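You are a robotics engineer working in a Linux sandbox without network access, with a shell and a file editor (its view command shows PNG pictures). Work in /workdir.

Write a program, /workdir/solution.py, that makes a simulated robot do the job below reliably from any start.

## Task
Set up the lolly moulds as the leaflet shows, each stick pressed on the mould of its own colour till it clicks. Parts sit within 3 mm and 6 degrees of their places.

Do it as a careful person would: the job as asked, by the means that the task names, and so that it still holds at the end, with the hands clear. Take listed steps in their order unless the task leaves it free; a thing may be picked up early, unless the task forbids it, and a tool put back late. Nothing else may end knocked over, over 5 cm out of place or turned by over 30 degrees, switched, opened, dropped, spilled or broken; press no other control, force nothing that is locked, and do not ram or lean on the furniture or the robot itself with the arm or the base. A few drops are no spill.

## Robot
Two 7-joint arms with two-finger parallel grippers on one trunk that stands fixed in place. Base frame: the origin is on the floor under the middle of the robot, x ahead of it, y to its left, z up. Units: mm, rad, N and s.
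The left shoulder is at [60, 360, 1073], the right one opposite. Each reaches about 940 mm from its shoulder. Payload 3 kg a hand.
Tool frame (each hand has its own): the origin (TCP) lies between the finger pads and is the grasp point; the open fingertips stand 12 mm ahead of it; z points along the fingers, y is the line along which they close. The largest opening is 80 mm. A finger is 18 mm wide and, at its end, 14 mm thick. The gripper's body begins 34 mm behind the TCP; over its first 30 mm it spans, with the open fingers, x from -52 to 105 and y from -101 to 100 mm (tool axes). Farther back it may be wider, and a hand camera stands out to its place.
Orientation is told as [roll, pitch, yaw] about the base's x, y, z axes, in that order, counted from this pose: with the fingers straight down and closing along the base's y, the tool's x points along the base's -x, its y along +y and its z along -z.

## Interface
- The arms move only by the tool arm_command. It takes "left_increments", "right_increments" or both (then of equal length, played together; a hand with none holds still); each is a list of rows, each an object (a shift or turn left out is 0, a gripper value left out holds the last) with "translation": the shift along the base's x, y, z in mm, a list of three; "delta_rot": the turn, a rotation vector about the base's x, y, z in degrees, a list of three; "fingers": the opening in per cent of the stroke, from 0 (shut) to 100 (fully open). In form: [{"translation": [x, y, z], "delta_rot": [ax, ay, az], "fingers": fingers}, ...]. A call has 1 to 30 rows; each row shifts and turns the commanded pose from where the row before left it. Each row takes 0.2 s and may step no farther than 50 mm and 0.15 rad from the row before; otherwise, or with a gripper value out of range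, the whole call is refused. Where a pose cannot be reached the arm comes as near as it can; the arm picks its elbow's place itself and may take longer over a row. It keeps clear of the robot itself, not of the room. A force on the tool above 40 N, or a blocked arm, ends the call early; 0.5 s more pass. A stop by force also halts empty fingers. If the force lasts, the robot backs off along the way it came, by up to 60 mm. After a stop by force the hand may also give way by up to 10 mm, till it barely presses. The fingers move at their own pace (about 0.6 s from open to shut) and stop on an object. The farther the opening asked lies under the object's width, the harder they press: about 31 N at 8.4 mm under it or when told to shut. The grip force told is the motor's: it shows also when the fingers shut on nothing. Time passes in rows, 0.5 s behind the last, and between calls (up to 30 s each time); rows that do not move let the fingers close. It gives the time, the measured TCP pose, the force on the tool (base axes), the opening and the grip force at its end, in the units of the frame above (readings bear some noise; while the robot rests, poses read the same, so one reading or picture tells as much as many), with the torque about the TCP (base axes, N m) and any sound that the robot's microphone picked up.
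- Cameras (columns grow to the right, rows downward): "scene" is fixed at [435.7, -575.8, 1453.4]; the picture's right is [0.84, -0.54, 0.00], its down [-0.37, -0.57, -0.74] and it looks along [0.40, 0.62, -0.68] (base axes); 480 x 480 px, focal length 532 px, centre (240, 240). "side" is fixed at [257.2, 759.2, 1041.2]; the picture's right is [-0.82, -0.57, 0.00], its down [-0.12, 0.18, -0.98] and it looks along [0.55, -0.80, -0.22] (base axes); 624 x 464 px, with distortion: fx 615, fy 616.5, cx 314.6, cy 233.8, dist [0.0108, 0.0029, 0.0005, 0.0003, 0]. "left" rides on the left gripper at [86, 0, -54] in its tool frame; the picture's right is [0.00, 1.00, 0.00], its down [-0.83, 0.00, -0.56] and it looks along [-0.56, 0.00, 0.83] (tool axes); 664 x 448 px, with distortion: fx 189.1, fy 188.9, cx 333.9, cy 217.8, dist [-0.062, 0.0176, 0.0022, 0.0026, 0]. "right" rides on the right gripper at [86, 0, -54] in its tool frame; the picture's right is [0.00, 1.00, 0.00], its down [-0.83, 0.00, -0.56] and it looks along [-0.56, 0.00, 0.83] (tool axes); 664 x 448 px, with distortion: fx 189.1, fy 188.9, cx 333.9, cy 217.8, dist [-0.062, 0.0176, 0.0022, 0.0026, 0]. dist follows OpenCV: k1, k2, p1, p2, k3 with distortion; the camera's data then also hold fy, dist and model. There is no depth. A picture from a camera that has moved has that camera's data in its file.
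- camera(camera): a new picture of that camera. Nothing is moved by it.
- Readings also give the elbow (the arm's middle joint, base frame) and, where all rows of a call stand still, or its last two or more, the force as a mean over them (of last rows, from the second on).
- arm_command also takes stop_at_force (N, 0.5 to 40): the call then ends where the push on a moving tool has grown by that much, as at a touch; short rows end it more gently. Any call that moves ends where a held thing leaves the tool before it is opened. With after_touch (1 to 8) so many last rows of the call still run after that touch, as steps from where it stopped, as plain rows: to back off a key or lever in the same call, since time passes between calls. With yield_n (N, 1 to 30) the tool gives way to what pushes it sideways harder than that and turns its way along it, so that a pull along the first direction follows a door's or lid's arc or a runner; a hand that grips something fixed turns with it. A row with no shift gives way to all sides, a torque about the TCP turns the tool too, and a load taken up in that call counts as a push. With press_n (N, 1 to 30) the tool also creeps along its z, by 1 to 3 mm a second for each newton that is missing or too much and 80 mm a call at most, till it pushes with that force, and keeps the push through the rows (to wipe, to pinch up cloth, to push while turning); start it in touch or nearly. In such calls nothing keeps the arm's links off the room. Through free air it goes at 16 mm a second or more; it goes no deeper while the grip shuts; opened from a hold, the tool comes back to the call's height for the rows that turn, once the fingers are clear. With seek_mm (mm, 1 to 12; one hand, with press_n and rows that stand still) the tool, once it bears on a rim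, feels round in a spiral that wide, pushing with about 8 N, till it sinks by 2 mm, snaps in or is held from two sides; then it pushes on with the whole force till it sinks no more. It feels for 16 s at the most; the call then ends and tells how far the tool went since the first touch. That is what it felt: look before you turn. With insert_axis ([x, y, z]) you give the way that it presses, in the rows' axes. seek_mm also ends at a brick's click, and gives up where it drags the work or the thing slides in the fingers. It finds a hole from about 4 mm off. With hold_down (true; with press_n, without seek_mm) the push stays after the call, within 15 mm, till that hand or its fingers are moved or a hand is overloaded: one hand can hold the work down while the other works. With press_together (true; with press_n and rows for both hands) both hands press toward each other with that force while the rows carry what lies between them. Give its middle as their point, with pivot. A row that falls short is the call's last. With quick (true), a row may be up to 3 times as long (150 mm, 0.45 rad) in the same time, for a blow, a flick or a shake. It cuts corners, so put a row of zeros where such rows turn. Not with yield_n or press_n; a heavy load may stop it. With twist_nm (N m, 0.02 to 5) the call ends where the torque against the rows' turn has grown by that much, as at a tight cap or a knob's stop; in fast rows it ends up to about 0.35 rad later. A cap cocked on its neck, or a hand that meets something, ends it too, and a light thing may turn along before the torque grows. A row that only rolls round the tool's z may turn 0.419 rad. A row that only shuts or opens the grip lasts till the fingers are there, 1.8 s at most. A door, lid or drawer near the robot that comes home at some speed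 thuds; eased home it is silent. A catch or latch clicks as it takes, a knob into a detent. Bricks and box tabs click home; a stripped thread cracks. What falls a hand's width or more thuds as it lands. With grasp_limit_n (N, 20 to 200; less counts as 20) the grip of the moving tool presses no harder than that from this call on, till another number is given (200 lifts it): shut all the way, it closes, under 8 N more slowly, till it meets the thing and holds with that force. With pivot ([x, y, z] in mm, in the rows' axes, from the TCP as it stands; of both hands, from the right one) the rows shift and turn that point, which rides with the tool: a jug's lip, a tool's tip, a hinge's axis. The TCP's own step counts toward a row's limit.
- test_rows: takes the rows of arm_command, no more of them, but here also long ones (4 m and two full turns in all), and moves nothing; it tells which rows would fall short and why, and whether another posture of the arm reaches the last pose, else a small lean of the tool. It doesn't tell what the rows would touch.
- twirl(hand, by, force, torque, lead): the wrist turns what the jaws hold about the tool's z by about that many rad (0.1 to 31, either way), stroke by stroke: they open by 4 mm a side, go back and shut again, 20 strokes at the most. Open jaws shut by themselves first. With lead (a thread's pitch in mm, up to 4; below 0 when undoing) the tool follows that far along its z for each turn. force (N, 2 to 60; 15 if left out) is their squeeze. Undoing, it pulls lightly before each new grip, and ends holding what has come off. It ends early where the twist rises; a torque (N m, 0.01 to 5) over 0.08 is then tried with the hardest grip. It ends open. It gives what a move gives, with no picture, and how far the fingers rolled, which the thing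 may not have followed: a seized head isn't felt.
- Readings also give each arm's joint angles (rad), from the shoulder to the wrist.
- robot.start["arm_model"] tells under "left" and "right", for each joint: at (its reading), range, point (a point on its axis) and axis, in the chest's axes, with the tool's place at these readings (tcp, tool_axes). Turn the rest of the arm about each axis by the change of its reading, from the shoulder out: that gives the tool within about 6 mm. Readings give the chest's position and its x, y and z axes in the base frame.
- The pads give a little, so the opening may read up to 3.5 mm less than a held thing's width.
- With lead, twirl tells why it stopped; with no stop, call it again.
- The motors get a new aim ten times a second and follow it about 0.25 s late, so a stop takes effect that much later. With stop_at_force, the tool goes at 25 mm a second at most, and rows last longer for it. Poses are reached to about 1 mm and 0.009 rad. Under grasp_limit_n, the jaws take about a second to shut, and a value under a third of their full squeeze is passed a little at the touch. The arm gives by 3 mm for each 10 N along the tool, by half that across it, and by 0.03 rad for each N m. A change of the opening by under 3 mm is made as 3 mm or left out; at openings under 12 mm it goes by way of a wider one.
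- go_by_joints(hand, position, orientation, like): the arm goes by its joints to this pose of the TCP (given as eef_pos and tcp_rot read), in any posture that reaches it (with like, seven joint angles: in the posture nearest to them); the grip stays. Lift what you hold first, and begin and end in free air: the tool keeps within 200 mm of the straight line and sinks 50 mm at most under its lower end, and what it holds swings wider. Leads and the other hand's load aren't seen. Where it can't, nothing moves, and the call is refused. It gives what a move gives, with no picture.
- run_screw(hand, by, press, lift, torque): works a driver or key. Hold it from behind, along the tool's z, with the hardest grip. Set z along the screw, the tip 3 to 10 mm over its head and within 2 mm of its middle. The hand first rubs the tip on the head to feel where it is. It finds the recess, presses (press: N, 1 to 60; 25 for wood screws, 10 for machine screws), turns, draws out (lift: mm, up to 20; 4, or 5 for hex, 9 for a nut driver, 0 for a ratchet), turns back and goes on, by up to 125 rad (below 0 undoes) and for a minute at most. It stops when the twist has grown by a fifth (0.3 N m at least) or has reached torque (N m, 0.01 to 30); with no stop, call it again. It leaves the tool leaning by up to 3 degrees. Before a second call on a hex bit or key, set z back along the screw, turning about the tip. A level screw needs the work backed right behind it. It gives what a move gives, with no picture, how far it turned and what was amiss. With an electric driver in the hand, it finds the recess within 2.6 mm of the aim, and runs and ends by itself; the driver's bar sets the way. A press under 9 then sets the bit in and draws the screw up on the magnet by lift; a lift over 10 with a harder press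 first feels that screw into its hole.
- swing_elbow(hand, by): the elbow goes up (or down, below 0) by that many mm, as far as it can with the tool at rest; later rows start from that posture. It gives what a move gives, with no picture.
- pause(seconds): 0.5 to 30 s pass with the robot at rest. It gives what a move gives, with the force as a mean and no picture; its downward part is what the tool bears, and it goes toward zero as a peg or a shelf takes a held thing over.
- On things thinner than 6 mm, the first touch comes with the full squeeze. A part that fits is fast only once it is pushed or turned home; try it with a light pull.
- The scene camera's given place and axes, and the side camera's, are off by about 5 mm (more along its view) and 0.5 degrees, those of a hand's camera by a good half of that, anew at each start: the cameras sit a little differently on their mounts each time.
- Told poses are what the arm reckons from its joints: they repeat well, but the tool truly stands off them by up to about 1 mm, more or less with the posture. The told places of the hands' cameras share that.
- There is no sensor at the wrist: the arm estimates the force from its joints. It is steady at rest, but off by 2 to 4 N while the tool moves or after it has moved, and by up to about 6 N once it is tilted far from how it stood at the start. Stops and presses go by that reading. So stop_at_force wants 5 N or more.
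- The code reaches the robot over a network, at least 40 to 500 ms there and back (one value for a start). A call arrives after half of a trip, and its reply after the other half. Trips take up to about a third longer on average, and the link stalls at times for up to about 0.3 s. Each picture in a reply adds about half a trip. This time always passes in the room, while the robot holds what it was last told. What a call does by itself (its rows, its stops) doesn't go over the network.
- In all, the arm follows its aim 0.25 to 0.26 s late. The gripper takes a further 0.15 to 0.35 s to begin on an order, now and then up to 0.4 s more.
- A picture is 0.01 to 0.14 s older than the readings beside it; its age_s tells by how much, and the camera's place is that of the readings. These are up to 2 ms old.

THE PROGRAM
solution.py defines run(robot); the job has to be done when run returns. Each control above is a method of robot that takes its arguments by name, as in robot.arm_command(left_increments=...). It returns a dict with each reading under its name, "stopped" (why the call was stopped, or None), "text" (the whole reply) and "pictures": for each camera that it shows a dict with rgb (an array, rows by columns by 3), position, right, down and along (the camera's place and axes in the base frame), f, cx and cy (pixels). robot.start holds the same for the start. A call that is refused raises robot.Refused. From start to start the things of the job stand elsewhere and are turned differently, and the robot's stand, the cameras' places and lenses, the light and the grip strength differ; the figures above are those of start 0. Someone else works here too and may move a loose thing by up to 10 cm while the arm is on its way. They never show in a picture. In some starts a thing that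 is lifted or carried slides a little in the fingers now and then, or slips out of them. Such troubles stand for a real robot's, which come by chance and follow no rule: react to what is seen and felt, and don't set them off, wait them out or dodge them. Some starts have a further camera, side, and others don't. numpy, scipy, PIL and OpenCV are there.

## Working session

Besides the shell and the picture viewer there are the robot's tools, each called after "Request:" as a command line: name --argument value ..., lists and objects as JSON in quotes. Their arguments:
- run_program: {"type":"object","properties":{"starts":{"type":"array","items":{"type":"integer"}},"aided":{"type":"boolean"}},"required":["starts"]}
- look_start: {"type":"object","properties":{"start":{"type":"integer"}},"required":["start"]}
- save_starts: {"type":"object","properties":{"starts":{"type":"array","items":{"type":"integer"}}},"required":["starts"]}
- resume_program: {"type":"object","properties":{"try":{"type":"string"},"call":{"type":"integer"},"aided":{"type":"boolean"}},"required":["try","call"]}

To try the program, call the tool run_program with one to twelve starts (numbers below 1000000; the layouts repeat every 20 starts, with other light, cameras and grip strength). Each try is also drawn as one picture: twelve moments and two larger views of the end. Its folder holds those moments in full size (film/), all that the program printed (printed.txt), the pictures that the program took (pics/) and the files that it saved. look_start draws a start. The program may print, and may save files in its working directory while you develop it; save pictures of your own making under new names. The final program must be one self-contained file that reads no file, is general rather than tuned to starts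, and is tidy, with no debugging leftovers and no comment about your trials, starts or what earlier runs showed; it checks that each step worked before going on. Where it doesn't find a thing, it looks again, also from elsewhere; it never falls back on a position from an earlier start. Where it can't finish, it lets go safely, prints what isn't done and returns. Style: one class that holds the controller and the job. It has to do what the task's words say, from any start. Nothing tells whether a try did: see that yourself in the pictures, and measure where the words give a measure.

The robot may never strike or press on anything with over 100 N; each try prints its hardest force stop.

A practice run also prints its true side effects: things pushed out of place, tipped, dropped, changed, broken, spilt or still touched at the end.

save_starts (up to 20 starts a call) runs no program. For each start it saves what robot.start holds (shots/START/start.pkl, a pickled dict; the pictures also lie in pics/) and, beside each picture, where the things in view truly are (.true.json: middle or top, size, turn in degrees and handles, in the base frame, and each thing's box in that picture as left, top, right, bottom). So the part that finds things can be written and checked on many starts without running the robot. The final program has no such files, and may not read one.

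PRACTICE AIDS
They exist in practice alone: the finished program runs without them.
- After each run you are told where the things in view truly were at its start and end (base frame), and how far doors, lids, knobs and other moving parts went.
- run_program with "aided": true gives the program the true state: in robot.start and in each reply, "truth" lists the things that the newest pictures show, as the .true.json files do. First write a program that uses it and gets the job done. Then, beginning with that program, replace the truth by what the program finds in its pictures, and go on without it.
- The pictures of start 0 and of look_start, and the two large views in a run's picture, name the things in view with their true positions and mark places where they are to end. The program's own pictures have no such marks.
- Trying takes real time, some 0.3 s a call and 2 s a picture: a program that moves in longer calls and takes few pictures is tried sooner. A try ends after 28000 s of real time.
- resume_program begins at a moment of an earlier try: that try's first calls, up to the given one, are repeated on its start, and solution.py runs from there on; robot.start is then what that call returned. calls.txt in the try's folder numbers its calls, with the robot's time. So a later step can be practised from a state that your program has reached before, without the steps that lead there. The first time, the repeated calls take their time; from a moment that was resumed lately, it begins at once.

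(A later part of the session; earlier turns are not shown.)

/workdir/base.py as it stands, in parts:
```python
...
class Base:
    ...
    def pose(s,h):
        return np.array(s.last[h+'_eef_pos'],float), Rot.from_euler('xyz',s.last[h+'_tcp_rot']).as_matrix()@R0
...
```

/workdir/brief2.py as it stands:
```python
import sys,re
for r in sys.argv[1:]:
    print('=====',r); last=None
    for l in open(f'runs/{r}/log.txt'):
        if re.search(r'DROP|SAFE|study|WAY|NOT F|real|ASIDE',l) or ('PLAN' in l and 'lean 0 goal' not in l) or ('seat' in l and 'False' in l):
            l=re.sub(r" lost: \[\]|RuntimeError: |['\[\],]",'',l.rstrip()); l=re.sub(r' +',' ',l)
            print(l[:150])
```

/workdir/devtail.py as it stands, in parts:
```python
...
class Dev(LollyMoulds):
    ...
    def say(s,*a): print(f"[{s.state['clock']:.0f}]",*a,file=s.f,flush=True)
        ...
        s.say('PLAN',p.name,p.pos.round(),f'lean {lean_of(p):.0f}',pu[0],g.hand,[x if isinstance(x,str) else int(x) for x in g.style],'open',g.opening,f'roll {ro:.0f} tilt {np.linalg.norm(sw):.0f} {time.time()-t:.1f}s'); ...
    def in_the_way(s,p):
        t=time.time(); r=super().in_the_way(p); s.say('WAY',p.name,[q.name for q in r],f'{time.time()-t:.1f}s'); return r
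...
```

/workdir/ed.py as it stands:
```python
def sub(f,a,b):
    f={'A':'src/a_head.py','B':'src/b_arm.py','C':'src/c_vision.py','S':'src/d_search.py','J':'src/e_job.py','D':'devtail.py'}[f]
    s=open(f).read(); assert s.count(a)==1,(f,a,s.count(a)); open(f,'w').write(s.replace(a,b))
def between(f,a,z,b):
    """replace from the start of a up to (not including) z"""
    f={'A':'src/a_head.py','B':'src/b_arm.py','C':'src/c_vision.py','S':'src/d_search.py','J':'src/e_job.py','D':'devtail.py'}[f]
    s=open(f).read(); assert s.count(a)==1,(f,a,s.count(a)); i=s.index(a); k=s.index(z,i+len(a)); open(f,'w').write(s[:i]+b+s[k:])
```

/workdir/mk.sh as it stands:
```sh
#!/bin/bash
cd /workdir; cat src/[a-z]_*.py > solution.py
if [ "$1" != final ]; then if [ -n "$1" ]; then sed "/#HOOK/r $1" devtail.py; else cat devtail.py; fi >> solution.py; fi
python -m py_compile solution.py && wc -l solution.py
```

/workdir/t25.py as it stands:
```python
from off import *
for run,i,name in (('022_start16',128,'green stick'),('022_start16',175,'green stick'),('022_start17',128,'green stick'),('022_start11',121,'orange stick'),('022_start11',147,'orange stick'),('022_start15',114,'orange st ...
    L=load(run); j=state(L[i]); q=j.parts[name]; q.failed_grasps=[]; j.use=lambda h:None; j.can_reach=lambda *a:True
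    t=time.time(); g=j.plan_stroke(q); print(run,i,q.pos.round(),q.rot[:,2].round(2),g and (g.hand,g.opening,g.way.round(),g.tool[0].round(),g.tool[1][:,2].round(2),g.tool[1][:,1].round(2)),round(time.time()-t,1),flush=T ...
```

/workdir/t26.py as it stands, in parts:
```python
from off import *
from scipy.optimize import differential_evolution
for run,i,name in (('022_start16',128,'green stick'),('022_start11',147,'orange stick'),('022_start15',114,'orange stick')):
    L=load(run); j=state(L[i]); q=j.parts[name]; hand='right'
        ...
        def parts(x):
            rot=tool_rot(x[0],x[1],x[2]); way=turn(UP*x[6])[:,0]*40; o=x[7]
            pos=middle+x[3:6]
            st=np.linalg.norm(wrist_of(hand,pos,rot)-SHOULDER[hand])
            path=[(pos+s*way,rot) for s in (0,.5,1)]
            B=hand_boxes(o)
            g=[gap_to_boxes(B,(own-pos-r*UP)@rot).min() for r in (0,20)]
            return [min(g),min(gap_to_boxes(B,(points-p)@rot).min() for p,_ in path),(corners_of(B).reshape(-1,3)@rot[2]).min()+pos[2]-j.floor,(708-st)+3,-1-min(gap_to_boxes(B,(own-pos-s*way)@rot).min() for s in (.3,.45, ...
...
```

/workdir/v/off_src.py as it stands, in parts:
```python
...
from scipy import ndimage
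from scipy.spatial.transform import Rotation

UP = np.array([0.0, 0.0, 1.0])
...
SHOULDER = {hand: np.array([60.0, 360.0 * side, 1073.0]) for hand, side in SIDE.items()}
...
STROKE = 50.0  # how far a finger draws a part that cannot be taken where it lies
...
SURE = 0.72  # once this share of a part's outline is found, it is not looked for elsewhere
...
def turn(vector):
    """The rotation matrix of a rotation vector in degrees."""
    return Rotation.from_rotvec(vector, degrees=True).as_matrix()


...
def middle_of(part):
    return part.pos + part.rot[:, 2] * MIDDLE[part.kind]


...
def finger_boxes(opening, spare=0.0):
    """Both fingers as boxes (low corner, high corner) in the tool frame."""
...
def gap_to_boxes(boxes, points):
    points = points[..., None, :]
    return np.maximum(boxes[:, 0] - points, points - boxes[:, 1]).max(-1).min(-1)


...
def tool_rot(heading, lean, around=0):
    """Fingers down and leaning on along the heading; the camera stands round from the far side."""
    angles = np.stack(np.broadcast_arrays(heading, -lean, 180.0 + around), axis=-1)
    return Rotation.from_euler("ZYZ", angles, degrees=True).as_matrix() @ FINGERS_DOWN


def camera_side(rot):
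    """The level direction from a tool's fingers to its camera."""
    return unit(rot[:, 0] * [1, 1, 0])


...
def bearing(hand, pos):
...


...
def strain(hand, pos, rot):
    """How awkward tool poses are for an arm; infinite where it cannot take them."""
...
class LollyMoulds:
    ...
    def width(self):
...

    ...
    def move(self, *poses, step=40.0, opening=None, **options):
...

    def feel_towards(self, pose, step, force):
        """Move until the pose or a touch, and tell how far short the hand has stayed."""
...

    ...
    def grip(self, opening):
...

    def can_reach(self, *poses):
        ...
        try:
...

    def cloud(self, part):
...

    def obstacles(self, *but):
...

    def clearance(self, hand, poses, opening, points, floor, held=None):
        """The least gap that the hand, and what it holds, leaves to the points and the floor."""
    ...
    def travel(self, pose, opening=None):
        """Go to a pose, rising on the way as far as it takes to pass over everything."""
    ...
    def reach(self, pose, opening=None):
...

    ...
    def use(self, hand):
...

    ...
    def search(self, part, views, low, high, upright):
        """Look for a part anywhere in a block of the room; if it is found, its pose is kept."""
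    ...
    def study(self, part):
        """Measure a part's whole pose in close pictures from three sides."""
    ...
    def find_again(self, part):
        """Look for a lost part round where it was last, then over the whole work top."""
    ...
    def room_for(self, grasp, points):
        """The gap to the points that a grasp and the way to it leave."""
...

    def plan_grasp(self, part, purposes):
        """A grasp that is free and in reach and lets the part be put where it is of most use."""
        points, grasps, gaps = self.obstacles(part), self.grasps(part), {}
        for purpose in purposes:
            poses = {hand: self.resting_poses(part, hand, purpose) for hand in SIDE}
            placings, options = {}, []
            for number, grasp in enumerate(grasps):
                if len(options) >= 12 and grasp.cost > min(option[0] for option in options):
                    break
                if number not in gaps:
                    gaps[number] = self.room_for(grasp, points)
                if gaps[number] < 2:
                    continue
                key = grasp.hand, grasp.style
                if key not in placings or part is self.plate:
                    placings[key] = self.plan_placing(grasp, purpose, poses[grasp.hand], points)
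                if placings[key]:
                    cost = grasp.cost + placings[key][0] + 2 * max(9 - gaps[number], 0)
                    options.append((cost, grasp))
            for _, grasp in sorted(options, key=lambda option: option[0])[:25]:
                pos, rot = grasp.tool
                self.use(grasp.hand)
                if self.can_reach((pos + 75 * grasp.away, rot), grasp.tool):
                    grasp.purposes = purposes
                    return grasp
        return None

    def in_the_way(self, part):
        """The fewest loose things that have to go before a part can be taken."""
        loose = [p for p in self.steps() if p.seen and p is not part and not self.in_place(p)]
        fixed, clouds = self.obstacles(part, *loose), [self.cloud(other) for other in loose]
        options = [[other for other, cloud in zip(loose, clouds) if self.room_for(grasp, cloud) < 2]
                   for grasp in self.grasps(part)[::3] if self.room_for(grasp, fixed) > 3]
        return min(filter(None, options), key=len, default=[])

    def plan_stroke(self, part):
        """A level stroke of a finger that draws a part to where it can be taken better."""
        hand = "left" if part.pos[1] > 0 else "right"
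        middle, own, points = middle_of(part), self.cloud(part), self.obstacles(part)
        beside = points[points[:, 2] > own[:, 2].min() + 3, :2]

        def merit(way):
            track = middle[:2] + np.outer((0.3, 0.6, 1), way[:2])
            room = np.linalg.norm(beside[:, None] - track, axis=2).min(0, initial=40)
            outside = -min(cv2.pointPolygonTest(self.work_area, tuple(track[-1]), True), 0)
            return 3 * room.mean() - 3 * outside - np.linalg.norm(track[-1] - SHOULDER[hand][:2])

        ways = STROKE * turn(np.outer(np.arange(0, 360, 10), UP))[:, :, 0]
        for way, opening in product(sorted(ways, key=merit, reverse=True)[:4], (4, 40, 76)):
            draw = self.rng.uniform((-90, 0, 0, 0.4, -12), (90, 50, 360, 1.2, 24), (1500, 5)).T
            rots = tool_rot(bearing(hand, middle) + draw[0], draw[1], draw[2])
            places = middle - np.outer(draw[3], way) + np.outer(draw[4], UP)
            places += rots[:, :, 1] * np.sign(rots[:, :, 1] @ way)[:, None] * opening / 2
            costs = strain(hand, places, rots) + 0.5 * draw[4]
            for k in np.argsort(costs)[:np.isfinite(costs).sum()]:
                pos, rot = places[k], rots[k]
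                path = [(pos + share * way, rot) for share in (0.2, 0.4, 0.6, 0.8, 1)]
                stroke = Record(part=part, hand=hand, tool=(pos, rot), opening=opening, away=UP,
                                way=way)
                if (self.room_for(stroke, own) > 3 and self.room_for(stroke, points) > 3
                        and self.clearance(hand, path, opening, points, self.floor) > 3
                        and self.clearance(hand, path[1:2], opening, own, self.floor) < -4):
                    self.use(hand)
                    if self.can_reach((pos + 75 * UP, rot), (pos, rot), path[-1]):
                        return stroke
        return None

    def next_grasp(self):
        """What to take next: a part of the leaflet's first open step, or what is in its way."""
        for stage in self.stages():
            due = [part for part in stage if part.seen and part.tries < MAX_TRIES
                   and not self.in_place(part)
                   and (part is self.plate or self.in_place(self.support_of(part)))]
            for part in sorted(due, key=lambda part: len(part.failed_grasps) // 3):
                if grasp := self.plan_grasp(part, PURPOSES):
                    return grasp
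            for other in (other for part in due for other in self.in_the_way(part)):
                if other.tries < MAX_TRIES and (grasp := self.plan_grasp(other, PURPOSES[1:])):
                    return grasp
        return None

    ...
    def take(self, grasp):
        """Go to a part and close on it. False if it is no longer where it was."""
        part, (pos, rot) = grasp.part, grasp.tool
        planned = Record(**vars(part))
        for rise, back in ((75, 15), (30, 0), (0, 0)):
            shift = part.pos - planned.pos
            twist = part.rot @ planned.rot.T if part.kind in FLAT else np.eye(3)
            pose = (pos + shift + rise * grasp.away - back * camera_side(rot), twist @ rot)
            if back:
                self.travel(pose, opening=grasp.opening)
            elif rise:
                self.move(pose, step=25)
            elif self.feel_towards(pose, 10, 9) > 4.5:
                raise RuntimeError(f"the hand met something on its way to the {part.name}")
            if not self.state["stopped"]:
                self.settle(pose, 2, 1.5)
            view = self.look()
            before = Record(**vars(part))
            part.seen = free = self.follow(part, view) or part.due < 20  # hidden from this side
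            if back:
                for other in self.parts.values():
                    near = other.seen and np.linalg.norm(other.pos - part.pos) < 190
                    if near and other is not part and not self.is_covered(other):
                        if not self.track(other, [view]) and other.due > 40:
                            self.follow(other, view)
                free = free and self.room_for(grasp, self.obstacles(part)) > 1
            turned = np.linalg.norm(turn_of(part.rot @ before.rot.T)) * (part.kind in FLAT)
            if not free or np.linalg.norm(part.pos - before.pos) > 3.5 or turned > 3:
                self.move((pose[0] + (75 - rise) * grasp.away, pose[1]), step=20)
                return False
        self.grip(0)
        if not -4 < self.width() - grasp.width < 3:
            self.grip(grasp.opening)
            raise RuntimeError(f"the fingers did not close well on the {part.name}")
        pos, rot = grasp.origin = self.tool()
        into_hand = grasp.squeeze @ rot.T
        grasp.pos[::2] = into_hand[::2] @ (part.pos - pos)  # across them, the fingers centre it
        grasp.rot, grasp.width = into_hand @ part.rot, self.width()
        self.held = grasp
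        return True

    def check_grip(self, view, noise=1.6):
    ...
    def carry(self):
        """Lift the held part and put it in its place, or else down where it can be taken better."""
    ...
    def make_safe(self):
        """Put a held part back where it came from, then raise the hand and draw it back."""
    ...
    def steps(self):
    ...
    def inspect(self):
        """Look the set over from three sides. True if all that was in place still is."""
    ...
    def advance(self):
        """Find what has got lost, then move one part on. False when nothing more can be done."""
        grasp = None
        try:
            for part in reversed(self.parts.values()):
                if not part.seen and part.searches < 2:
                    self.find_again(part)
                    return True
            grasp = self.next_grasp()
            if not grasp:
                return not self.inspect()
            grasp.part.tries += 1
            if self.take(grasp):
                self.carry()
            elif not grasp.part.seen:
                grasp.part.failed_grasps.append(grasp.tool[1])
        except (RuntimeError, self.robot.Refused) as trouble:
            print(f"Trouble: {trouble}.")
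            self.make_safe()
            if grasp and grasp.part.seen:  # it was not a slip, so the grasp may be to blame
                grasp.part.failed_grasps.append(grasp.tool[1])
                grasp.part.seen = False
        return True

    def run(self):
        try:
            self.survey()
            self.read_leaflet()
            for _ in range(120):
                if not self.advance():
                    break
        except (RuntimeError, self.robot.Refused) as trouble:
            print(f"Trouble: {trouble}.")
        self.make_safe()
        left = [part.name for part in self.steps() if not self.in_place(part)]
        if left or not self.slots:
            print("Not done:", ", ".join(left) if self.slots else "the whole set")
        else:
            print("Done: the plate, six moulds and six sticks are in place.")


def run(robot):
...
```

```bash
cd /workdir && python - <<'E'
from ed import *
between('J','    def plan_stroke(self, part):','    def next_grasp(self):','''    def plan_stroke(self, part):
        """A level stroke of a finger that draws a part to where it can be taken better."""
        hand = "left" if part.pos[1] > 0 else "right"
        middle, own, points = middle_of(part), self.cloud(part), self.obstacles(part)
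        points = points[np.linalg.norm(points - middle, axis=1) < 220]
        beside = points[points[:, 2] > own[:, 2].min() + 3, :2]
        core = own[np.linalg.norm(own - middle, axis=1) < 27]

        def merit(way):
            track = middle[:2] + np.outer((0.3, 0.6, 1), way[:2])
            room = np.linalg.norm(beside[:, None] - track, axis=2).min(0, initial=40)
            outside = -min(cv2.pointPolygonTest(self.work_area, tuple(track[-1]), True), 0)
            return 3 * room.mean() - 3 * outside - np.linalg.norm(track[-1] - SHOULDER[hand][:2])

        way = max(STROKE * turn(np.outer(np.arange(0, 360, 10), UP))[:, :, 0], key=merit)

        def stroke_of(x):  # heading, lean, roll, the shift from the part's middle and the opening
            tool = middle + x[3:6], tool_rot(bearing(hand, middle) + x[0], x[1], x[2])
            return Record(part=part, hand=hand, tool=tool, opening=x[6], away=UP, way=way)

        def lack(x):
            """Below 0 if the finger gets well behind the part and nothing else is touched."""
            pos, rot = stroke_of(x).tool
            if np.isinf(strain(hand, pos, rot)):
                return 100
            path = [(pos + shift, rot) for shift in (0, way / 3, way / 1.5, way, 15 * UP, 35 * UP)]
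            passed = (core - pos - np.outer((0.2, 0.35, 0.5), way)[:, None]) @ rot
            return max(3 - self.clearance(hand, path, x[6], points, self.floor),
                       3 - self.clearance(hand, path[::4], x[6], own, self.floor),
                       4 + gap_to_boxes(finger_boxes(x[6]), passed).min())

        limits = [(-90, 90), (0, 55), (0, 360), (-50, 50), (-50, 50), (-15, 40), (4, 78)]
        best = differential_evolution(lack, limits, maxiter=80, popsize=8, polish=False,
                                      seed=self.rng)
        if best.fun < 0:
            self.use(hand)
            pos, rot = stroke_of(best.x).tool
            if self.can_reach((pos + 75 * UP, rot), (pos, rot), (pos + way, rot)):
                return stroke_of(best.x)
        return None

''')
sub('A','from scipy.spatial','from scipy.optimize import differential_evolution\nfrom scipy.spatial')
E
python -c "import scipy; print(scipy.__version__)"; python t25.py
```

```text
1.16.1
022_start16 128 [ 811. -105.  751.] [ 0.86  0.26 -0.45] ('right', np.float64(69.80932571139722), array([-49.,  -9.,   0.]), array([ 797., -105.,  771.]), array([ 0.  ,  0.01, -1.  ]), array([-1., -0., -0.])) 19.7
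022_start16 175 [ 825. -105.  751.] [ 0.89 -0.11 -0.45] ('right', np.float64(71.47248989989323), array([-50.,   0.,   0.]), array([ 809., -106.,  769.]), array([ 0.07, -0.06, -1.  ]), array([-1.  ,  0.06, -0.08])) 17.0
022_start17 128 [ 814. -113.  750.] [ 0.79  0.4  -0.47] ('right', np.float64(64.75135177276285), array([-50.,   0.,   0.]), array([ 803., -115.,  769.]), array([ 0.1 , -0.11, -0.99]), array([-0.99, -0.07, -0.09])) 21.7
022_start11 121 [ 851. -105.  751.] [ 0.65  0.62 -0.44] ('right', np.float64(77.44991636969391), array([-49.,  -9.,   0.]), array([835., -98., 763.]), array([ 0.18,  0.07, -0.98]), array([-0.98,  0.01, -0.18])) 15.4
022_start11 147 [ 851. -104.  751.] [ 0.64  0.63 -0.44] ('right', np.float64(65.97580196994834), array([-49.,  -9.,   0.]), array([847., -96., 764.]), array([ 0.23,  0.09, -0.97]), array([-0.97,  0.04, -0.22])) 7.6
022_start15 114 [848. -97. 751.] [ 0.81  0.37 -0.45] ('right', np.float64(75.42724723538939), array([-47., -17.,   0.]), array([830., -95., 769.]), array([ 0.09,  0.17, -0.98]), array([-0.99, -0.06, -0.11])) 15.0
022_start13 36 [1002.   57.  734.] [-1.   -0.03  0.08] None 0.0
```

```bash
cd /workdir && python - <<'E'
from ed import *
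sub('J','''    def next_grasp(self):
        """What to take next: a part of the leaflet's first open step, or what is in its way."""
''','''    def next_plan(self):
        """What to move next: a part of the leaflet's first open step, or what is in its way."""
''')
sub('J','''                    return grasp
        return None

    # ------------------------------------------------------------------ handling

    def take(self, grasp):
        """Go to a part and close on it. False if it is no longer where it was."""
        part, (pos, rot) = grasp.part, grasp.tool
''','''                    return grasp
            for part in due:
                if part is not self.plate and (stroke := self.plan_stroke(part)):
                    return stroke
        return None

    # ------------------------------------------------------------------ handling

    def approach(self, plan):
        """Go to a part, looking at it on the way. False if it is no longer where it was."""
        part, (pos, rot) = plan.part, plan.tool
''')
sub('J','rise * grasp.away - back * camera_side(rot), twist @ rot)','rise * plan.away - back * camera_side(rot), twist @ rot)')
sub('J','self.travel(pose, opening=grasp.opening)','self.travel(pose, opening=plan.opening)')
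sub('J','free = free and self.room_for(grasp, self.obstacles(part)) > 1','free = free and self.room_for(plan, self.obstacles(part)) > 1')
sub('J','''(75 - rise) * grasp.away, pose[1]), step=20)
                return False
        self.grip(0)
''','''(75 - rise) * plan.away, pose[1]), step=20)
                return False
        return True

    def draw(self, stroke):
        """Draw a part along with a finger, no farther than it goes easily."""
        pos, rot = self.tool()
        self.feel_towards((pos + stroke.way, rot), 5, 8)
        pos = self.tool()[0] - 0.1 * stroke.way
        self.move((pos, rot), (pos + 70 * UP, rot), step=20)
        self.study(stroke.part)
        stroke.part.seen = stroke.part.seen and stroke.part.support > SURE

    def take(self, grasp):
        """Close the fingers on a part and note how it sits in them."""
        part = grasp.part
        self.grip(0)
''')
sub('J','''        self.held = grasp
        return True
''','''        self.held = grasp
''')
between('J','''        grasp = None
        try:
''','''    def run(self):''','''        plan = None
        try:
            for part in reversed(self.parts.values()):
                if not part.seen and part.searches < 2:
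                    self.find_again(part)
                    return True
            plan = self.next_plan()
            if not plan:
                return not self.inspect()
            plan.part.tries += 1
            if not self.approach(plan):
                if not plan.part.seen:
                    plan.part.failed_grasps.append(plan.tool[1])
            elif hasattr(plan, "way"):
                self.draw(plan)
            else:
                self.take(plan)
                self.carry()
        except (RuntimeError, self.robot.Refused) as trouble:
            print(f"Trouble: {trouble}.")
            self.make_safe()
            if plan and plan.part.seen:  # it was not a slip, so the grasp may be to blame
                plan.part.failed_grasps.append(plan.tool[1])
                plan.part.seen = False
        return True

''')
sub('D','''    def in_the_way(s,p):''','''    def plan_stroke(s,p):
        t=time.time(); g=super().plan_stroke(p)
        s.say('PLAN STROKE',p.name,p.pos.round(),p.rot[:,2].round(2),g and (round(g.opening),g.way.round(),g.tool[0].round()),f'{time.time()-t:.1f}s'); return g
    def in_the_way(s,p):''')
E
cat > h_gap.py <<'E'
    DROP=None
    def stages(s):
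        r=super().stages()
        return [[x[0],x[2],x[1]] if i in (1,2) and len(x)==3 else x for i,x in enumerate(r)]
    def put_in_place(s,pose):
        if s.DROP is None:
            s.drng=np.random.default_rng(int(abs(s.robot.start['left_eef_pos'][0])*10)+5); st=[p.name for p in s.steps()[7:]]
            s.DROP={st[s.drng.integers(3)],st[3+s.drng.integers(3)]}
        if s.held.part.name in s.DROP:
            s.DROP.discard(s.held.part.name); pos,rot=s.tool()
            to=np.array([s.drng.uniform(770,835),-107+s.drng.uniform(-8,8),s.drng.uniform(795,820)])+pos-s.held.part.pos
            s.reach((to+35*UP,rot)); s.say('DROP',s.held.part.name,s.held.part.pos.round())
            s.grip(s.width()+14); s.robot.pause(seconds=1); s.grip(0)
        super().put_in_place(pose)
E
./mk.sh h_gap.py && awk 'length>100' src/*.py
```

```text
1622 solution.py
```

Request:
run_program --starts '[9,11,13,14,15,16]' --aided true

```text
start 9: the program ran to its end; ended at 641 s after 475 calls; force stops 0; side effects: none; picture: runs/023_start9/film.png
truly, at the start (base frame, mm): holed lolly plate middle [685.0, 313.0, 744.0], turned -90.0 degrees; red lolly mould middle [867.0, 363.0, 763.0], turned -90.0 degrees; yellow lolly mould middle [867.0, 223.0, 763.0], turned -90.0 degrees; green lolly mould middle [797.0, 363.0, 763.0], turned -90.0 degrees; blue lolly mould middle [867.0, 293.0, 763.0], turned -90.0 degrees; orange lolly mould middle [797.0, 293.0, 763.0], turned -90.0 degrees; purple lolly mould middle [797.0, 223.0, 763.0], turned -90.0 degrees; red lolly stick middle [796.0, -247.0, 775.0], turned -90.0 degrees; yellow lolly stick middle [714.0, -319.0, 775.0], turned -90.0 degrees; green lolly stick middle [796.0, -319.0, 775.0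], turned -90.0 degrees; blue lolly stick middle [714.0, -175.0, 775.0], turned -90.0 degrees; orange lolly stick middle [796.0, -175.0, 775.0], turned -90.0 degrees; purple lolly stick middle [714.0, -247.0, 775.0], turned -90.0 degrees
truly, at the end (base frame, mm): holed lolly plate middle [785.0, 33.0, 780.0], turned -90.0 degrees; red lolly mould middle [749.0, 96.0, 771.0], turned -114.0 degrees; yellow lolly mould middle [748.0, 33.0, 771.0], turned -106.0 degrees; green lolly mould middle [749.0, -31.0, 771.0], turned -94.0 degrees; blue lolly mould middle [822.0, 96.0, 771.0], turned -137.0 degrees; orange lolly mould middle [822.0, 33.0, 771.0], turned -163.0 degrees; purple lolly mould middle [821.0, -31.0, 771.0], turned -160.0 degrees; red lolly stick middle [749.0, 96.0, 800.0], turned -71.0 degrees; yellow lolly stick middle [748.0, 33.0, 799.0], turned -67.0 degrees; green lolly stick middle [749.0, -31.0, 800.0], turned 116.0 degrees; blue lolly stick middle [822.0, 96.0, 799.0], turned -75.0 degrees; orange lolly stick middle [822.0, 33.0, 800.0], turned -69.0 degrees; purple lolly stick middle [821.0, -31.0, 800.0], turned -111.0 degrees
Trouble: the purple stick left the fingers.
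Trouble: the green stick left the fingers.
Done: the plate, six moulds and six sticks are in place.

start 11: the program ran to its end; ended at 1339 s after 741 calls; force stops 0; side effects: none; picture: runs/023_start11/film.png
truly, at the start (base frame, mm): holed lolly plate middle [685.0, 313.0, 744.0], turned -90.0 degrees; red lolly mould middle [867.0, 363.0, 763.0], turned -90.0 degrees; yellow lolly mould middle [867.0, 223.0, 763.0], turned -90.0 degrees; green lolly mould middle [797.0, 363.0, 763.0], turned -90.0 degrees; blue lolly mould middle [867.0, 293.0, 763.0], turned -90.0 degrees; orange lolly mould middle [797.0, 293.0, 763.0], turned -90.0 degrees; purple lolly mould middle [797.0, 223.0, 763.0], turned -90.0 degrees; red lolly stick middle [796.0, -247.0, 775.0], turned -90.0 degrees; yellow lolly stick middle [714.0, -319.0, 775.0], turned -90.0 degrees; green lolly stick middle [796.0, -319.0, 775.0], turned -90.0 degrees; blue lolly stick middle [714.0, -175.0, 775.0], turned -90.0 degrees; orange lolly stick middle [796.0, -175.0, 775.0], turned -90.0 degrees; purple lolly stick middle [714.0, -247.0, 775.0], turned -90.0 degrees; fridge door middle [463.0, 894.0, 933.0], turned to 0.0 degrees (shut 0.0, open 120.0); lolly board middle [755.0, 43.0, 750.0], turned -90.0 degrees; lolly stand middle [777.0, 33.0, 755.0], turned -90.0 degrees
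truly, at the end (base frame, mm): holed lolly plate middle [787.0, 35.0, 780.0], turned -90.0 degrees; red lolly mould middle [750.0, 98.0, 771.0], turned -126.0 degrees; yellow lolly mould middle [750.0, 34.0, 771.0], turned -113.0 degrees; green lolly mould middle [751.0, -29.0, 771.0], turned -93.0 degrees; blue lolly mould middle [823.0, 97.0, 771.0], turned -134.0 degrees; orange lolly mould middle [823.0, 34.0, 771.0], turned -158.0 degrees; purple lolly mould middle [823.0, -29.0, 771.0], turned -154.0 degrees; red lolly stick middle [750.0, 98.0, 801.0], turned -71.0 degrees; yellow lolly stick middle [750.0, 34.0, 799.0], turned -68.0 degrees; green lolly stick middle [751.0, -29.0, 800.0], turned -69.0 degrees; blue lolly stick middle [823.0, 97.0, 799.0], turned -76.0 degrees; orange lolly stick middle [823.0, 34.0, 800.0], turned -150.0 degrees; purple lolly stick middle [823.0, -29.0, 800.0], turned -119.0 degrees
truly, parts that move: fridge door turns from 0 (shut) to 120 (open) degrees: 0 at the start, 0 to 0 on the way, 0 at the end
Trouble: the red mould left the fingers.
Trouble: the purple stick left the fingers.
Trouble: the purple stick is caught.
Trouble: the hand met something on its way to the purple stick.
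Trouble: the orange stick left the fingers.
Trouble: the hand met something on its way to the orange stick.
Trouble: the yellow stick left the fingers.
Done: the plate, six moulds and six sticks are in place.

start 13: the program ran to its end; ended at 599 s after 452 calls; force stops 0; side effects: none; picture: runs/023_start13/film.png
truly, at the start (base frame, mm): holed lolly plate middle [685.0, 313.0, 744.0], turned -90.0 degrees; red lolly mould middle [867.0, 363.0, 763.0], turned -90.0 degrees; yellow lolly mould middle [867.0, 223.0, 763.0], turned -90.0 degrees; green lolly mould middle [797.0, 363.0, 763.0], turned -90.0 degrees; blue lolly mould middle [867.0, 293.0, 763.0], turned -90.0 degrees; orange lolly mould middle [797.0, 293.0, 763.0], turned -90.0 degrees; purple lolly mould middle [797.0, 223.0, 763.0], turned -90.0 degrees; red lolly stick middle [796.0, -247.0, 775.0], turned -90.0 degrees; yellow lolly stick middle [714.0, -319.0, 775.0], turned -90.0 degrees; green lolly stick middle [796.0, -319.0, 775.0], turned -90.0 degrees; blue lolly stick middle [714.0, -175.0, 775.0], turned -90.0 degrees; orange lolly stick middle [796.0, -175.0, 775.0], turned -90.0 degrees; purple lolly stick middle [714.0, -247.0, 775.0], turned -90.0 degrees; lolly board middle [755.0, 43.0, 750.0], turned -90.0 degrees; lolly stand middle [777.0, 33.0, 755.0], turned -90.0 degrees
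truly, at the end (base frame, mm): holed lolly plate middle [786.0, 34.0, 780.0], turned -90.0 degrees; red lolly mould middle [750.0, 97.0, 771.0], turned -112.0 degrees; yellow lolly mould middle [749.0, 34.0, 771.0], turned -119.0 degrees; green lolly mould middle [750.0, -29.0, 771.0], turned -93.0 degrees; blue lolly mould middle [823.0, 97.0, 771.0], turned -124.0 degrees; orange lolly mould middle [821.0, 34.0, 771.0], turned -166.0 degrees; purple lolly mould middle [823.0, -29.0, 771.0], turned -160.0 degrees; red lolly stick middle [750.0, 97.0, 800.0], turned -1.0 degrees; yellow lolly stick middle [749.0, 34.0, 799.0], turned -56.0 degrees; green lolly stick middle [750.0, -29.0, 800.0], turned -65.0 degrees; blue lolly stick middle [823.0, 97.0, 800.0], turned -57.0 degrees; orange lolly stick middle [822.0, 34.0, 800.0], turned -76.0 degrees; purple lolly stick middle [823.0, -29.0, 800.0], turned 164.0 degrees
Trouble: the purple stick left the fingers.
Trouble: the red stick left the fingers.
Done: the plate, six moulds and six sticks are in place.

start 14: the program ran to its end; ended at 790 s after 490 calls; force stops 0; side effects: none; picture: runs/023_start14/film.png
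truly, at the start (base frame, mm): holed lolly plate middle [685.0, 313.0, 744.0], turned -90.0 degrees; red lolly mould middle [867.0, 363.0, 763.0], turned -90.0 degrees; yellow lolly mould middle [867.0, 223.0, 763.0], turned -90.0 degrees; green lolly mould middle [797.0, 363.0, 763.0], turned -90.0 degrees; blue lolly mould middle [867.0, 293.0, 763.0], turned -90.0 degrees; orange lolly mould middle [797.0, 293.0, 763.0], turned -90.0 degrees; purple lolly mould middle [797.0, 223.0, 763.0], turned -90.0 degrees; red lolly stick middle [796.0, -247.0, 775.0], turned -90.0 degrees; yellow lolly stick middle [714.0, -319.0, 775.0], turned -90.0 degrees; green lolly stick middle [796.0, -319.0, 775.0], turned -90.0 degrees; blue lolly stick middle [714.0, -175.0, 775.0], turned -90.0 degrees; orange lolly stick middle [796.0, -175.0, 775.0], turned -90.0 degrees; purple lolly stick middle [714.0, -247.0, 775.0], turned -90.0 degrees; lolly stand middle [777.0, 33.0, 755.0], turned -90.0 degrees; lolly board middle [755.0, 43.0, 750.0], turned -90.0 degrees
truly, at the end (base frame, mm): holed lolly plate middle [785.0, 34.0, 780.0], turned -90.0 degrees; red lolly mould middle [749.0, 97.0, 771.0], turned -113.0 degrees; yellow lolly mould middle [749.0, 33.0, 771.0], turned -113.0 degrees; green lolly mould middle [748.0, -30.0, 771.0], turned -92.0 degrees; blue lolly mould middle [821.0, 97.0, 771.0], turned -128.0 degrees; orange lolly mould middle [822.0, 33.0, 771.0], turned -157.0 degrees; purple lolly mould middle [822.0, -30.0, 771.0], turned -155.0 degrees; red lolly stick middle [749.0, 97.0, 800.0], turned -61.0 degrees; yellow lolly stick middle [749.0, 33.0, 800.0], turned -65.0 degrees; green lolly stick middle [748.0, -30.0, 800.0], turned 170.0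 degrees; blue lolly stick middle [821.0, 97.0, 799.0], turned -76.0 degrees; orange lolly stick middle [822.0, 33.0, 801.0], turned -40.0 degrees; purple lolly stick middle [822.0, -30.0, 800.0], turned -67.0 degrees
Trouble: the orange stick left the fingers.
Trouble: the green stick left the fingers.
Done: the plate, six moulds and six sticks are in place.

start 15: the program ran to its end; ended at 872 s after 569 calls; force stops 0; side effects: none; picture: runs/023_start15/film.png
truly, at the start (base frame, mm): holed lolly plate middle [685.0, 313.0, 744.0], turned -90.0 degrees; red lolly mould middle [867.0, 363.0, 763.0], turned -90.0 degrees; yellow lolly mould middle [867.0, 223.0, 763.0], turned -90.0 degrees; green lolly mould middle [797.0, 363.0, 763.0], turned -90.0 degrees; blue lolly mould middle [867.0, 293.0, 763.0], turned -90.0 degrees; orange lolly mould middle [797.0, 293.0, 763.0], turned -90.0 degrees; purple lolly mould middle [797.0, 223.0, 763.0], turned -90.0 degrees; red lolly stick middle [796.0, -247.0, 775.0], turned -90.0 degrees; yellow lolly stick middle [714.0, -319.0, 775.0], turned -90.0 degrees; green lolly stick middle [796.0, -319.0, 775.0], turned -90.0 degrees; blue lolly stick middle [714.0, -175.0, 775.0], turned -90.0 degrees; orange lolly stick middle [796.0, -175.0, 775.0], turned -90.0 degrees; purple lolly stick middle [714.0, -247.0, 775.0], turned -90.0 degrees; fridge door middle [463.0, 894.0, 933.0], turned to 0.0 degrees (shut 0.0, open 120.0); lolly board middle [755.0, 43.0, 750.0], turned -90.0 degrees; lolly stand middle [777.0, 33.0, 755.0], turned -90.0 degrees
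truly, at the end (base frame, mm): holed lolly plate middle [784.0, 34.0, 780.0], turned -90.0 degrees; red lolly mould middle [748.0, 97.0, 771.0], turned -110.0 degrees; yellow lolly mould middle [748.0, 33.0, 771.0], turned -108.0 degrees; green lolly mould middle [749.0, -29.0, 771.0], turned -94.0 degrees; blue lolly mould middle [821.0, 96.0, 771.0], turned -128.0 degrees; orange lolly mould middle [822.0, 33.0, 771.0], turned -166.0 degrees; purple lolly mould middle [822.0, -30.0, 771.0], turned -150.0 degrees; red lolly stick middle [748.0, 97.0, 800.0], turned -26.0 degrees; yellow lolly stick middle [748.0, 33.0, 800.0], turned -71.0 degrees; green lolly stick middle [749.0, -29.0, 800.0], turned -64.0 degrees; blue lolly stick middle [821.0, 96.0, 800.0], turned -74.0 degrees; orange lolly stick middle [822.0, 33.0, 800.0], turned -81.0 degrees; purple lolly stick middle [822.0, -30.0, 800.0], turned -107.0 degrees
truly, parts that move: fridge door turns from 0 (shut) to 120 (open) degrees: 0 at the start, 0 to 0 on the way, 0 at the end
Trouble: the purple stick left the fingers.
Trouble: the yellow stick left the fingers.
Trouble: the red stick left the fingers.
Trouble: the red stick left the fingers.
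Trouble: the red stick left the fingers.
Done: the plate, six moulds and six sticks are in place.

start 16: the program ran to its end; ended at 782 s after 545 calls; force stops 0; side effects: none; picture: runs/023_start16/film.png
truly, at the start (base frame, mm): holed lolly plate middle [685.0, 313.0, 744.0], turned -90.0 degrees; red lolly mould middle [867.0, 363.0, 763.0], turned -90.0 degrees; yellow lolly mould middle [867.0, 223.0, 763.0], turned -90.0 degrees; green lolly mould middle [797.0, 363.0, 763.0], turned -90.0 degrees; blue lolly mould middle [867.0, 293.0, 763.0], turned -90.0 degrees; orange lolly mould middle [797.0, 293.0, 763.0], turned -90.0 degrees; purple lolly mould middle [797.0, 223.0, 763.0], turned -90.0 degrees; red lolly stick middle [796.0, -247.0, 775.0], turned -90.0 degrees; yellow lolly stick middle [714.0, -319.0, 775.0], turned -90.0 degrees; green lolly stick middle [796.0, -319.0, 775.0], turned -90.0 degrees; blue lolly stick middle [714.0, -175.0, 775.0], turned -90.0 degrees; orange lolly stick middle [796.0, -175.0, 775.0], turned -90.0 degrees; purple lolly stick middle [714.0, -247.0, 775.0], turned -90.0 degrees; lolly board middle [755.0, 43.0, 750.0], turned -90.0 degrees; lolly stand middle [777.0, 33.0, 755.0], turned -90.0 degrees
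truly, at the end (base frame, mm): holed lolly plate middle [785.0, 36.0, 780.0], turned -90.0 degrees; red lolly mould middle [749.0, 98.0, 771.0], turned -109.0 degrees; yellow lolly mould middle [749.0, 36.0, 771.0], turned -111.0 degrees; green lolly mould middle [749.0, -27.0, 771.0], turned -97.0 degrees; blue lolly mould middle [821.0, 97.0, 771.0], turned -137.0 degrees; orange lolly mould middle [820.0, 35.0, 771.0], turned -163.0 degrees; purple lolly mould middle [821.0, -28.0, 771.0], turned -150.0 degrees; red lolly stick middle [749.0, 98.0, 801.0], turned -61.0 degrees; yellow lolly stick middle [749.0, 36.0, 799.0], turned 21.0 degrees; green lolly stick middle [749.0, -27.0, 799.0], turned -63.0 degrees; blue lolly stick middle [821.0, 97.0, 800.0], turned 107.0 degrees; orange lolly stick middle [820.0, 35.0, 801.0], turned -81.0 degrees; purple lolly stick middle [821.0, -28.0, 800.0], turned -71.0 degrees
Trouble: the blue stick left the fingers.
Trouble: the blue stick is caught.
Trouble: the yellow stick left the fingers.
Done: the plate, six moulds and six sticks are in place.
```

```bash
cd /workdir && python brief2.py 023_start{9,11,13,14,15,16} | cut -c1-125 | grep -v "left the fingers\|NoneType"; grep -h "PLAN orange mould\|PLAN yellow mould" runs/023_*/log.txt | cut -c1-110 | head -4
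```

```text
===== 023_start9
290 DROP purple stick 804. -102. 853.
327 study 76 True purple stick 0.6 1.1 0.6 lean 0.0/3 s0.92/131
429 DROP green stick 830. -114. 849.
465 study 107 True green stick 0.4 0.5 1. lean 116.1/115 s0.92/215
465 PLAN green stick 802. -103. 752. lean 116 goal right 90 -20 0 endwise open 28 roll -53 tilt 13 3.0s
479 ASIDE 644. 130. 769. 40. -11. 0. -74.
503 study 115 True green stick -1. 1. -0.1 lean 115.3/115 s0.96/247
503 PLAN green stick 645. 145. 751. lean 115 goal left 22 8 92 open 34 roll 40 tilt 23 7.8s
518 ASIDE 739. -30. 847. 25. -88. 0. -134.
545 study 123 True green stick 1.7 0.4 0.2 lean 0.0/1 s0.98/107
641 real 862 pics 146
===== 023_start11
299 study 62 True red mould 0.2 0.1 -0.4 lean 85.0/85 s0.94/216
299 PLAN red mould 820. 244. 744. lean 85 goal left 61 8 52 open 52 roll 16 tilt 34 1.8s
409 study 86 True purple stick -0.1 -0.2 0.4 lean 129.2/129 s0.95/182
409 PLAN purple stick 801. -102. 756. lean 129 goal right 2 8 -116 open 52 roll 110 tilt 14 3.6s
424 SAFE the purple stick is caught
470 study 95 True purple stick -0.3 -0.5 0.6 lean 129.3/128 s0.91/176
470 PLAN purple stick 801. -102. 756. lean 129 goal right 2 8 -116 open 52 roll 107 tilt 13 4.3s
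487 ASIDE 646. 145. 759. 14. 8. -0. -163.
520 study 103 True purple stick 0.3 0.3 -0.3 lean 115.7/115 s0.97/243
532 PLAN purple stick 647. 145. 751. lean 116 goal right 22 8 92 open 34 roll 32 tilt 24 16.3s
544 SAFE the hand met something on its way to the purple stick
582 study 111 True purple stick 0.7 0.6 -0.6 lean 115.3/115 s0.97/245
595 PLAN purple stick 647. 146. 750. lean 115 goal right 22 8 -60 open 34 roll -148 tilt 55 14.8s
607 ASIDE 819. -33. 850. 45. -40. 0. -25.
637 study 119 True purple stick 1.3 -2.5 0.4 lean 0.0/1 s1.00/103
676 DROP orange stick 814. -113. 841.
718 study 134 True orange stick 0.4 -1. 0.8 lean 115.8/115 s0.91/213
718 PLAN orange stick 869. -115. 752. lean 116 NONE 0.9s
757 PLAN orange stick 869. -114. 752. lean 116 NONE 0.9s
757 WAY orange stick 0.3s
757 PLAN STROKE orange stick 869. -114. 752. 0.88 -0.2 -0.44 None 6.0s
796 PLAN orange stick 869. -114. 752. lean 116 NONE 0.9s
796 WAY orange stick 0.4s
796 PLAN STROKE orange stick 869. -114. 752. 0.88 -0.2 -0.44 (73 array(-49. 9. 0.) array( 849. -116. 769.)) 12.7s
832 study 154 True orange stick 0.5 -0.2 0.8 lean 64.6/66 s0.92/216
832 PLAN orange stick 840. -108. 750. lean 65 goal right -90 0 -20 endwise open 28 roll -76 tilt 26 3.7s
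846 SAFE the hand met something on its way to the orange stick
885 study 162 True orange stick 0.5 -0.1 1. lean 65.0/66 s0.95/217
885 PLAN orange stick 840. -108. 750. lean 65 NONE 1.1s
885 WAY orange stick 0.5s
885 PLAN STROKE orange stick 840. -108. 750. 0.87 -0.24 0.42 None 8.9s
915 DROP yellow stick 827. -107. 834.
954 study 172 True yellow stick 0.4 0. 0.7 lean 115.6/115 s0.96/228 lost: orange stick
991 study 178 True orange stick 0.3 -0.6 0.4 lean 116.1/115 s0.93/210
991 PLAN orange stick 870. -122. 751. lean 116 NONE 0.8s
991 WAY orange stick 0.3s
991 PLAN STROKE orange stick 870. -122. 751. 0.89 -0.15 -0.44 (26 array(-47. 17. 0.) array( 899. -162. 771.)) 17.3s
1033 study 184 True orange stick 0.6 -0. 0.8 lean 115.5/115 s0.94/225
1033 PLAN orange stick 859. -123. 752. lean 115 goal right 90 -20 0 endwise open 28 roll -179 tilt 18 3.3s
1055 ASIDE 644. 135. 771. 39. -11. 0. -73.
1085 study 192 True orange stick 0.1 0.5 -0.2 lean 115.2/115 s0.97/242
1085 PLAN orange stick 647. 142. 751. lean 115 goal left 22 8 -60 open 34 roll -141 tilt 55 17.0s
1111 ASIDE 819. 41. 852. -56. -21. 0. -48.
1139 study 200 True orange stick 2.3 0.8 0.2 lean 0.0/1 s0.99/103
1165 PLAN yellow stick 637. -49. 752. lean 116 goal left 22 8 124 open 34 roll -184 tilt 9 11.9s
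1183 ASIDE 630. 188. 749. 0. 10. -0. 26.
1215 study 213 True yellow stick 0.9 0.6 -0. lean 115.1/115 s0.98/244
1215 PLAN yellow stick 647. 193. 751. lean 115 goal left 22 8 84 open 34 roll 24 tilt 31 7.8s
1230 ASIDE 742. 32. 850. 14. -83. 0. -144.
1258 study 221 True yellow stick -0.1 1. 0.1 lean 0.0/1 s0.97/101
1339 real 1662 pics 237
===== 023_start13
289 DROP purple stick 815. -112. 834.
326 study 76 True purple stick -1.4 -0.2 0.6 lean 45.7/46 s0.93/170
326 PLAN purple stick 812. -101. 762. lean 46 goal right 22 8 76 open 34 roll 109 tilt 31 4.3s
340 ASIDE 811. -29. 853. -1. -76. 0. -155.
369 study 84 True purple stick -0.9 0.3 0.7 lean 0.0/1 s0.98/99
512 DROP red stick 818. -108. 844.
551 study 127 True red stick -1.5 0. 0.2 lean 0.0/0 s0.93/128
599 real 814 pics 138
===== 023_start14
373 DROP orange stick 807. -103. 840.
415 study 83 True orange stick -0.1 -0.7 0.1 lean 115.6/115 s0.88/233
415 PLAN orange stick 736. -103. 751. lean 116 goal right 90 0 0 endwise open 28 roll -60 tilt 26 3.9s
431 ASIDE 643. 132. 770. 39. -11. 0. -72.
460 study 91 True orange stick 0.7 -0.8 -0.5 lean 114.9/115 s0.98/249
460 PLAN orange stick 646. 143. 750. lean 115 goal left 22 8 -60 open 34 roll -140 tilt 55 11.6s
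485 ASIDE 818. 40. 850. -58. -15. 0. -53.
514 study 99 True orange stick 1.2 0.1 -0.1 lean 0.0/1 s1.00/102
594 DROP green stick 826. -112. 840.
635 study 121 True green stick -0.1 -1.4 0.4 lean 45.9/46 s0.90/188
635 PLAN green stick 827. -102. 761. lean 46 goal right 22 8 68 open 34 roll 103 tilt 23 3.9s
651 ASIDE 741. -31. 849. 7. -68. 0. -160.
683 study 129 True green stick -0.8 -0.9 0.3 lean 0.0/2 s0.99/100
790 real 1016 pics 152
===== 023_start15
300 DROP purple stick 826. -100. 831.
338 study 76 True purple stick 0.4 -0.3 0.9 lean 0.0/0 s0.89/133
494 study 114 True yellow stick 0.7 -1.1 1.3 lean 0.0/0 s0.95/135
536 DROP red stick 779. -100. 855.
573 study 131 True red stick -0.3 -0.3 0.3 lean 114.2/115 s0.91/178
573 PLAN red stick 733. -106. 751. lean 114 goal right 90 -20 20 endwise open 28 roll -83 tilt 14 4.8s
618 study 140 True red stick -0.2 -1.2 0.2 lean 114.5/115 s0.92/194
618 PLAN red stick 734. -106. 751. lean 115 goal right 90 0 20 endwise open 28 roll -81 tilt 38 4.7s
670 study 149 True red stick 0.3 -0.8 0.8 lean 115.3/115 s0.93/190
680 PLAN red stick 731. -107. 752. lean 115 goal left -90 0 0 endwise open 28 roll -54 tilt 30 10.4s
725 study 158 True red stick 0.2 -0.8 0.7 lean 115.1/115 s0.91/197
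725 PLAN red stick 731. -107. 752. lean 115 goal right 90 0 20 endwise open 28 roll -54 tilt 25 5.4s
776 study 167 True red stick 0.4 -1.1 1.1 lean 64.7/66 s0.95/233
776 PLAN red stick 648. -72. 750. lean 65 goal right 22 0 68 open 34 roll -129 tilt 6 16.0s
799 ASIDE 749. 96. 846. 16. -67. 0. -160.
826 study 175 True red stick 2.4 0.8 1.2 lean 0.0/4 s0.94/108
872 real 1093 pics 185
===== 023_start16
344 DROP blue stick 788. -105. 840.
381 study 90 True blue stick 0.3 0.7 0.3 lean 115.5/115 s0.94/191
381 PLAN blue stick 849. -108. 751. lean 115 goal right 90 -20 20 endwise open 28 roll -202 tilt 35 1.6s
400 SAFE the blue stick is caught
436 study 99 True blue stick 0.8 0.7 0.2 lean 115.5/115 s0.96/195
436 PLAN blue stick 855. -108. 751. lean 115 goal right 90 -20 0 endwise open 28 roll -196 tilt 27 1.6s
454 ASIDE 643. 134. 771. 37. -12. 0. -72.
480 study 107 True blue stick 0.4 0.3 -0.8 lean 115.4/115 s0.98/234
480 PLAN blue stick 646. 145. 750. lean 115 goal left 22 8 -76 open 26 roll -140 tilt 39 9.6s
501 ASIDE 819. 105. 850. -76. -3. 0. -70.
527 study 115 True blue stick -0.7 -0.7 -0.1 lean 0.0/1 s0.99/103
588 DROP yellow stick 804. -100. 842.
625 study 137 True yellow stick 0.3 0.6 0.3 lean 114.9/115 s0.87/212
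625 PLAN yellow stick 738. -111. 751. lean 115 goal right 90 0 0 endwise open 28 roll -42 tilt 25 4.4s
639 ASIDE 642. 134. 770. 42. -10. 0. -75.
667 study 145 True yellow stick -0.4 0.3 -0. lean 115.0/115 s0.97/243
667 PLAN yellow stick 647. 145. 751. lean 115 goal left 22 8 84 open 34 roll 43 tilt 31 10.9s
683 ASIDE 737. 34. 850. 11. -84. 0. -146.
710 study 153 True yellow stick 2.2 0.5 -0.5 lean 0.0/0 s0.97/105
782 real 1009 pics 169
[198] PLAN orange mould [797. 294. 731.] lean 0 goal left [61, 0, 22] open 52 roll -141 tilt 22 2.1s
[331] PLAN yellow mould [867. 223. 731.] lean 0 goal left [61, 0, 15] open 52 roll -181 tilt 15 2.1s
[180] PLAN orange mould [797. 292. 731.] lean 0 goal left [61, 0, 22] open 52 roll -133 tilt 22 2.3s
[251] PLAN yellow mould [867. 222. 731.] lean 0 goal left [61, 0, 22] open 52 roll -174 tilt 22 1.4s
```

```bash
cd /workdir && grep -H "follow" runs/*/log.txt | awk '{ if ($NF+0>12) print }' | sed -e 's/runs\///; s/\/log.txt//' | awk '{print $1,$4,$5,$6,$NF}' | column -c 200 | head -30; echo; grep -H "follow.*False" runs/*/log.txt | sed -e 's/runs\///; s/\/log.txt//' | grep -E "\[ *-?[0-9]{2,}|[ ]-?[0-9]{2,}\.[0-9] +-?[0-9.]+\]" | cut -c1-110 | head -20; ls runs | wc -l; ls runs/*/log.txt | wc -l
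```

```text
010_start3:[809]   follow 178 False blue mould [ 5.9 -3.   1.5] lean 0.0/0 s0.86/57 moved 0.0
011_start4:[232]   follow 45 False yellow mould [-0.   1.5  2.8] lean 0.0/0 s0.98/70 moved 0.0
013_start6:[230]   follow 46 False yellow mould [-0.1  0.2  0.9] lean 0.0/0 s0.85/65 moved 0.0
013_start6:[888]   follow 164 False green mould [ 13.4   4.7 -34.1] lean 0.0/21 s0.70/57 moved 0.0
013_start6:[1012]   follow 184 False plate [ 1.7 -0.1 -8.4] lean 0.0/9 yaw 0.1 s0.82/124 moved 0.0
013_start6:[1326]   follow 236 False green mould [ 16.8   7.9 -39.8] lean 0.0/0 s0.88/75 moved 0.0
013_start6:[1392]   follow 248 False plate [-2.7  0.6  0.5] lean 0.0/0 yaw 1.0 s1.00/4 moved 0.0
013_start6:[1392]   follow 248 False green mould [ 17.5   7.9 -38.8] lean 0.0/0 s0.71/71 moved 0.0
013_start6:[1459]   follow 259 False plate [-1.5 -0.6  0.5] lean 0.0/0 yaw 0.1 s0.74/6 moved 0.0
013_start6:[1461]   follow 260 False plate [-1.5 -0.6  0.5] lean 0.0/0 yaw 0.1 s0.74/0 moved 0.0
013_start6:[1461]   follow 260 False green mould [ 17.6   7.3 -39.8] lean 0.0/0 s0.77/74 moved 0.0
013_start6:[1567]   follow 280 False green mould [ 2.3  1.5 19.6] lean 0.0/0 s0.77/78 moved 0.0
013_start6:[1804]   follow 317 False green mould [-0.1  0.4 -1.1] lean 1.7/0 s0.60/79 moved 0.0
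013_start6:[1807]   follow 318 False green mould [-0.1  0.4 -1.1] lean 1.7/0 s0.60/83 moved 0.0
013_start6:[1810]   follow 319 False green mould [-0.1  0.4 -1.1] lean 1.7/0 s0.60/76 moved 0.0
013_start6:[1812]   follow 320 False green mould [-0.1  0.4 -1.1] lean 1.7/0 s0.60/79 moved 0.0
013_start6:[1815]   follow 321 False green mould [-0.1  0.4 -1.1] lean 1.7/0 s0.60/78 moved 0.0
013_start6:[1818]   follow 322 False green mould [-0.1  0.4 -1.1] lean 1.7/0 s0.60/77 moved 0.0
013_start6:[1821]   follow 323 False green mould [-0.1  0.4 -1.1] lean 1.7/0 s0.60/75 moved 0.0
013_start6:[1823]   follow 324 False green mould [-0.1  0.4 -1.1] lean 1.7/0 s0.60/78 moved 0.0
57
44bash: column: command not found
```

```bash
cd /workdir && python - <<'E'
import glob,re,numpy as np
for f in sorted(glob.glob('runs/*/log.txt')):
    if int(f[5:8])<14: continue
    out=[];prev=''
    for l in open(f):
        if '  follow' in l:
            m=re.search(r'(plate|\w+ mould|\w+ stick|stand) \[\s*([-\d. ]+)\]',l); e=np.array(m.group(2).split(),float)
            mv=float(l.split()[-1])
            if mv>12 or ('False' in l and 25<np.hypot(*e[:2])<130): out.append(f"{l.split()[0]} {m.group(1)} {'found' if mv>12 else 'lost'} {mv if mv>12 else e[:2]}")
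    if out: print(f[5:-8],out[:4])
E
```

```text
015_start5 ['[120] plate found 69.9']
022_start11 ['[256] orange mould found 91.5']
022_start14 ['[188] orange mould lost [ 83.6 -27.3]']
022_start17 ['[207] blue mould found 53.1']
022_start9 ['[115] orange mould found 28.8']
```

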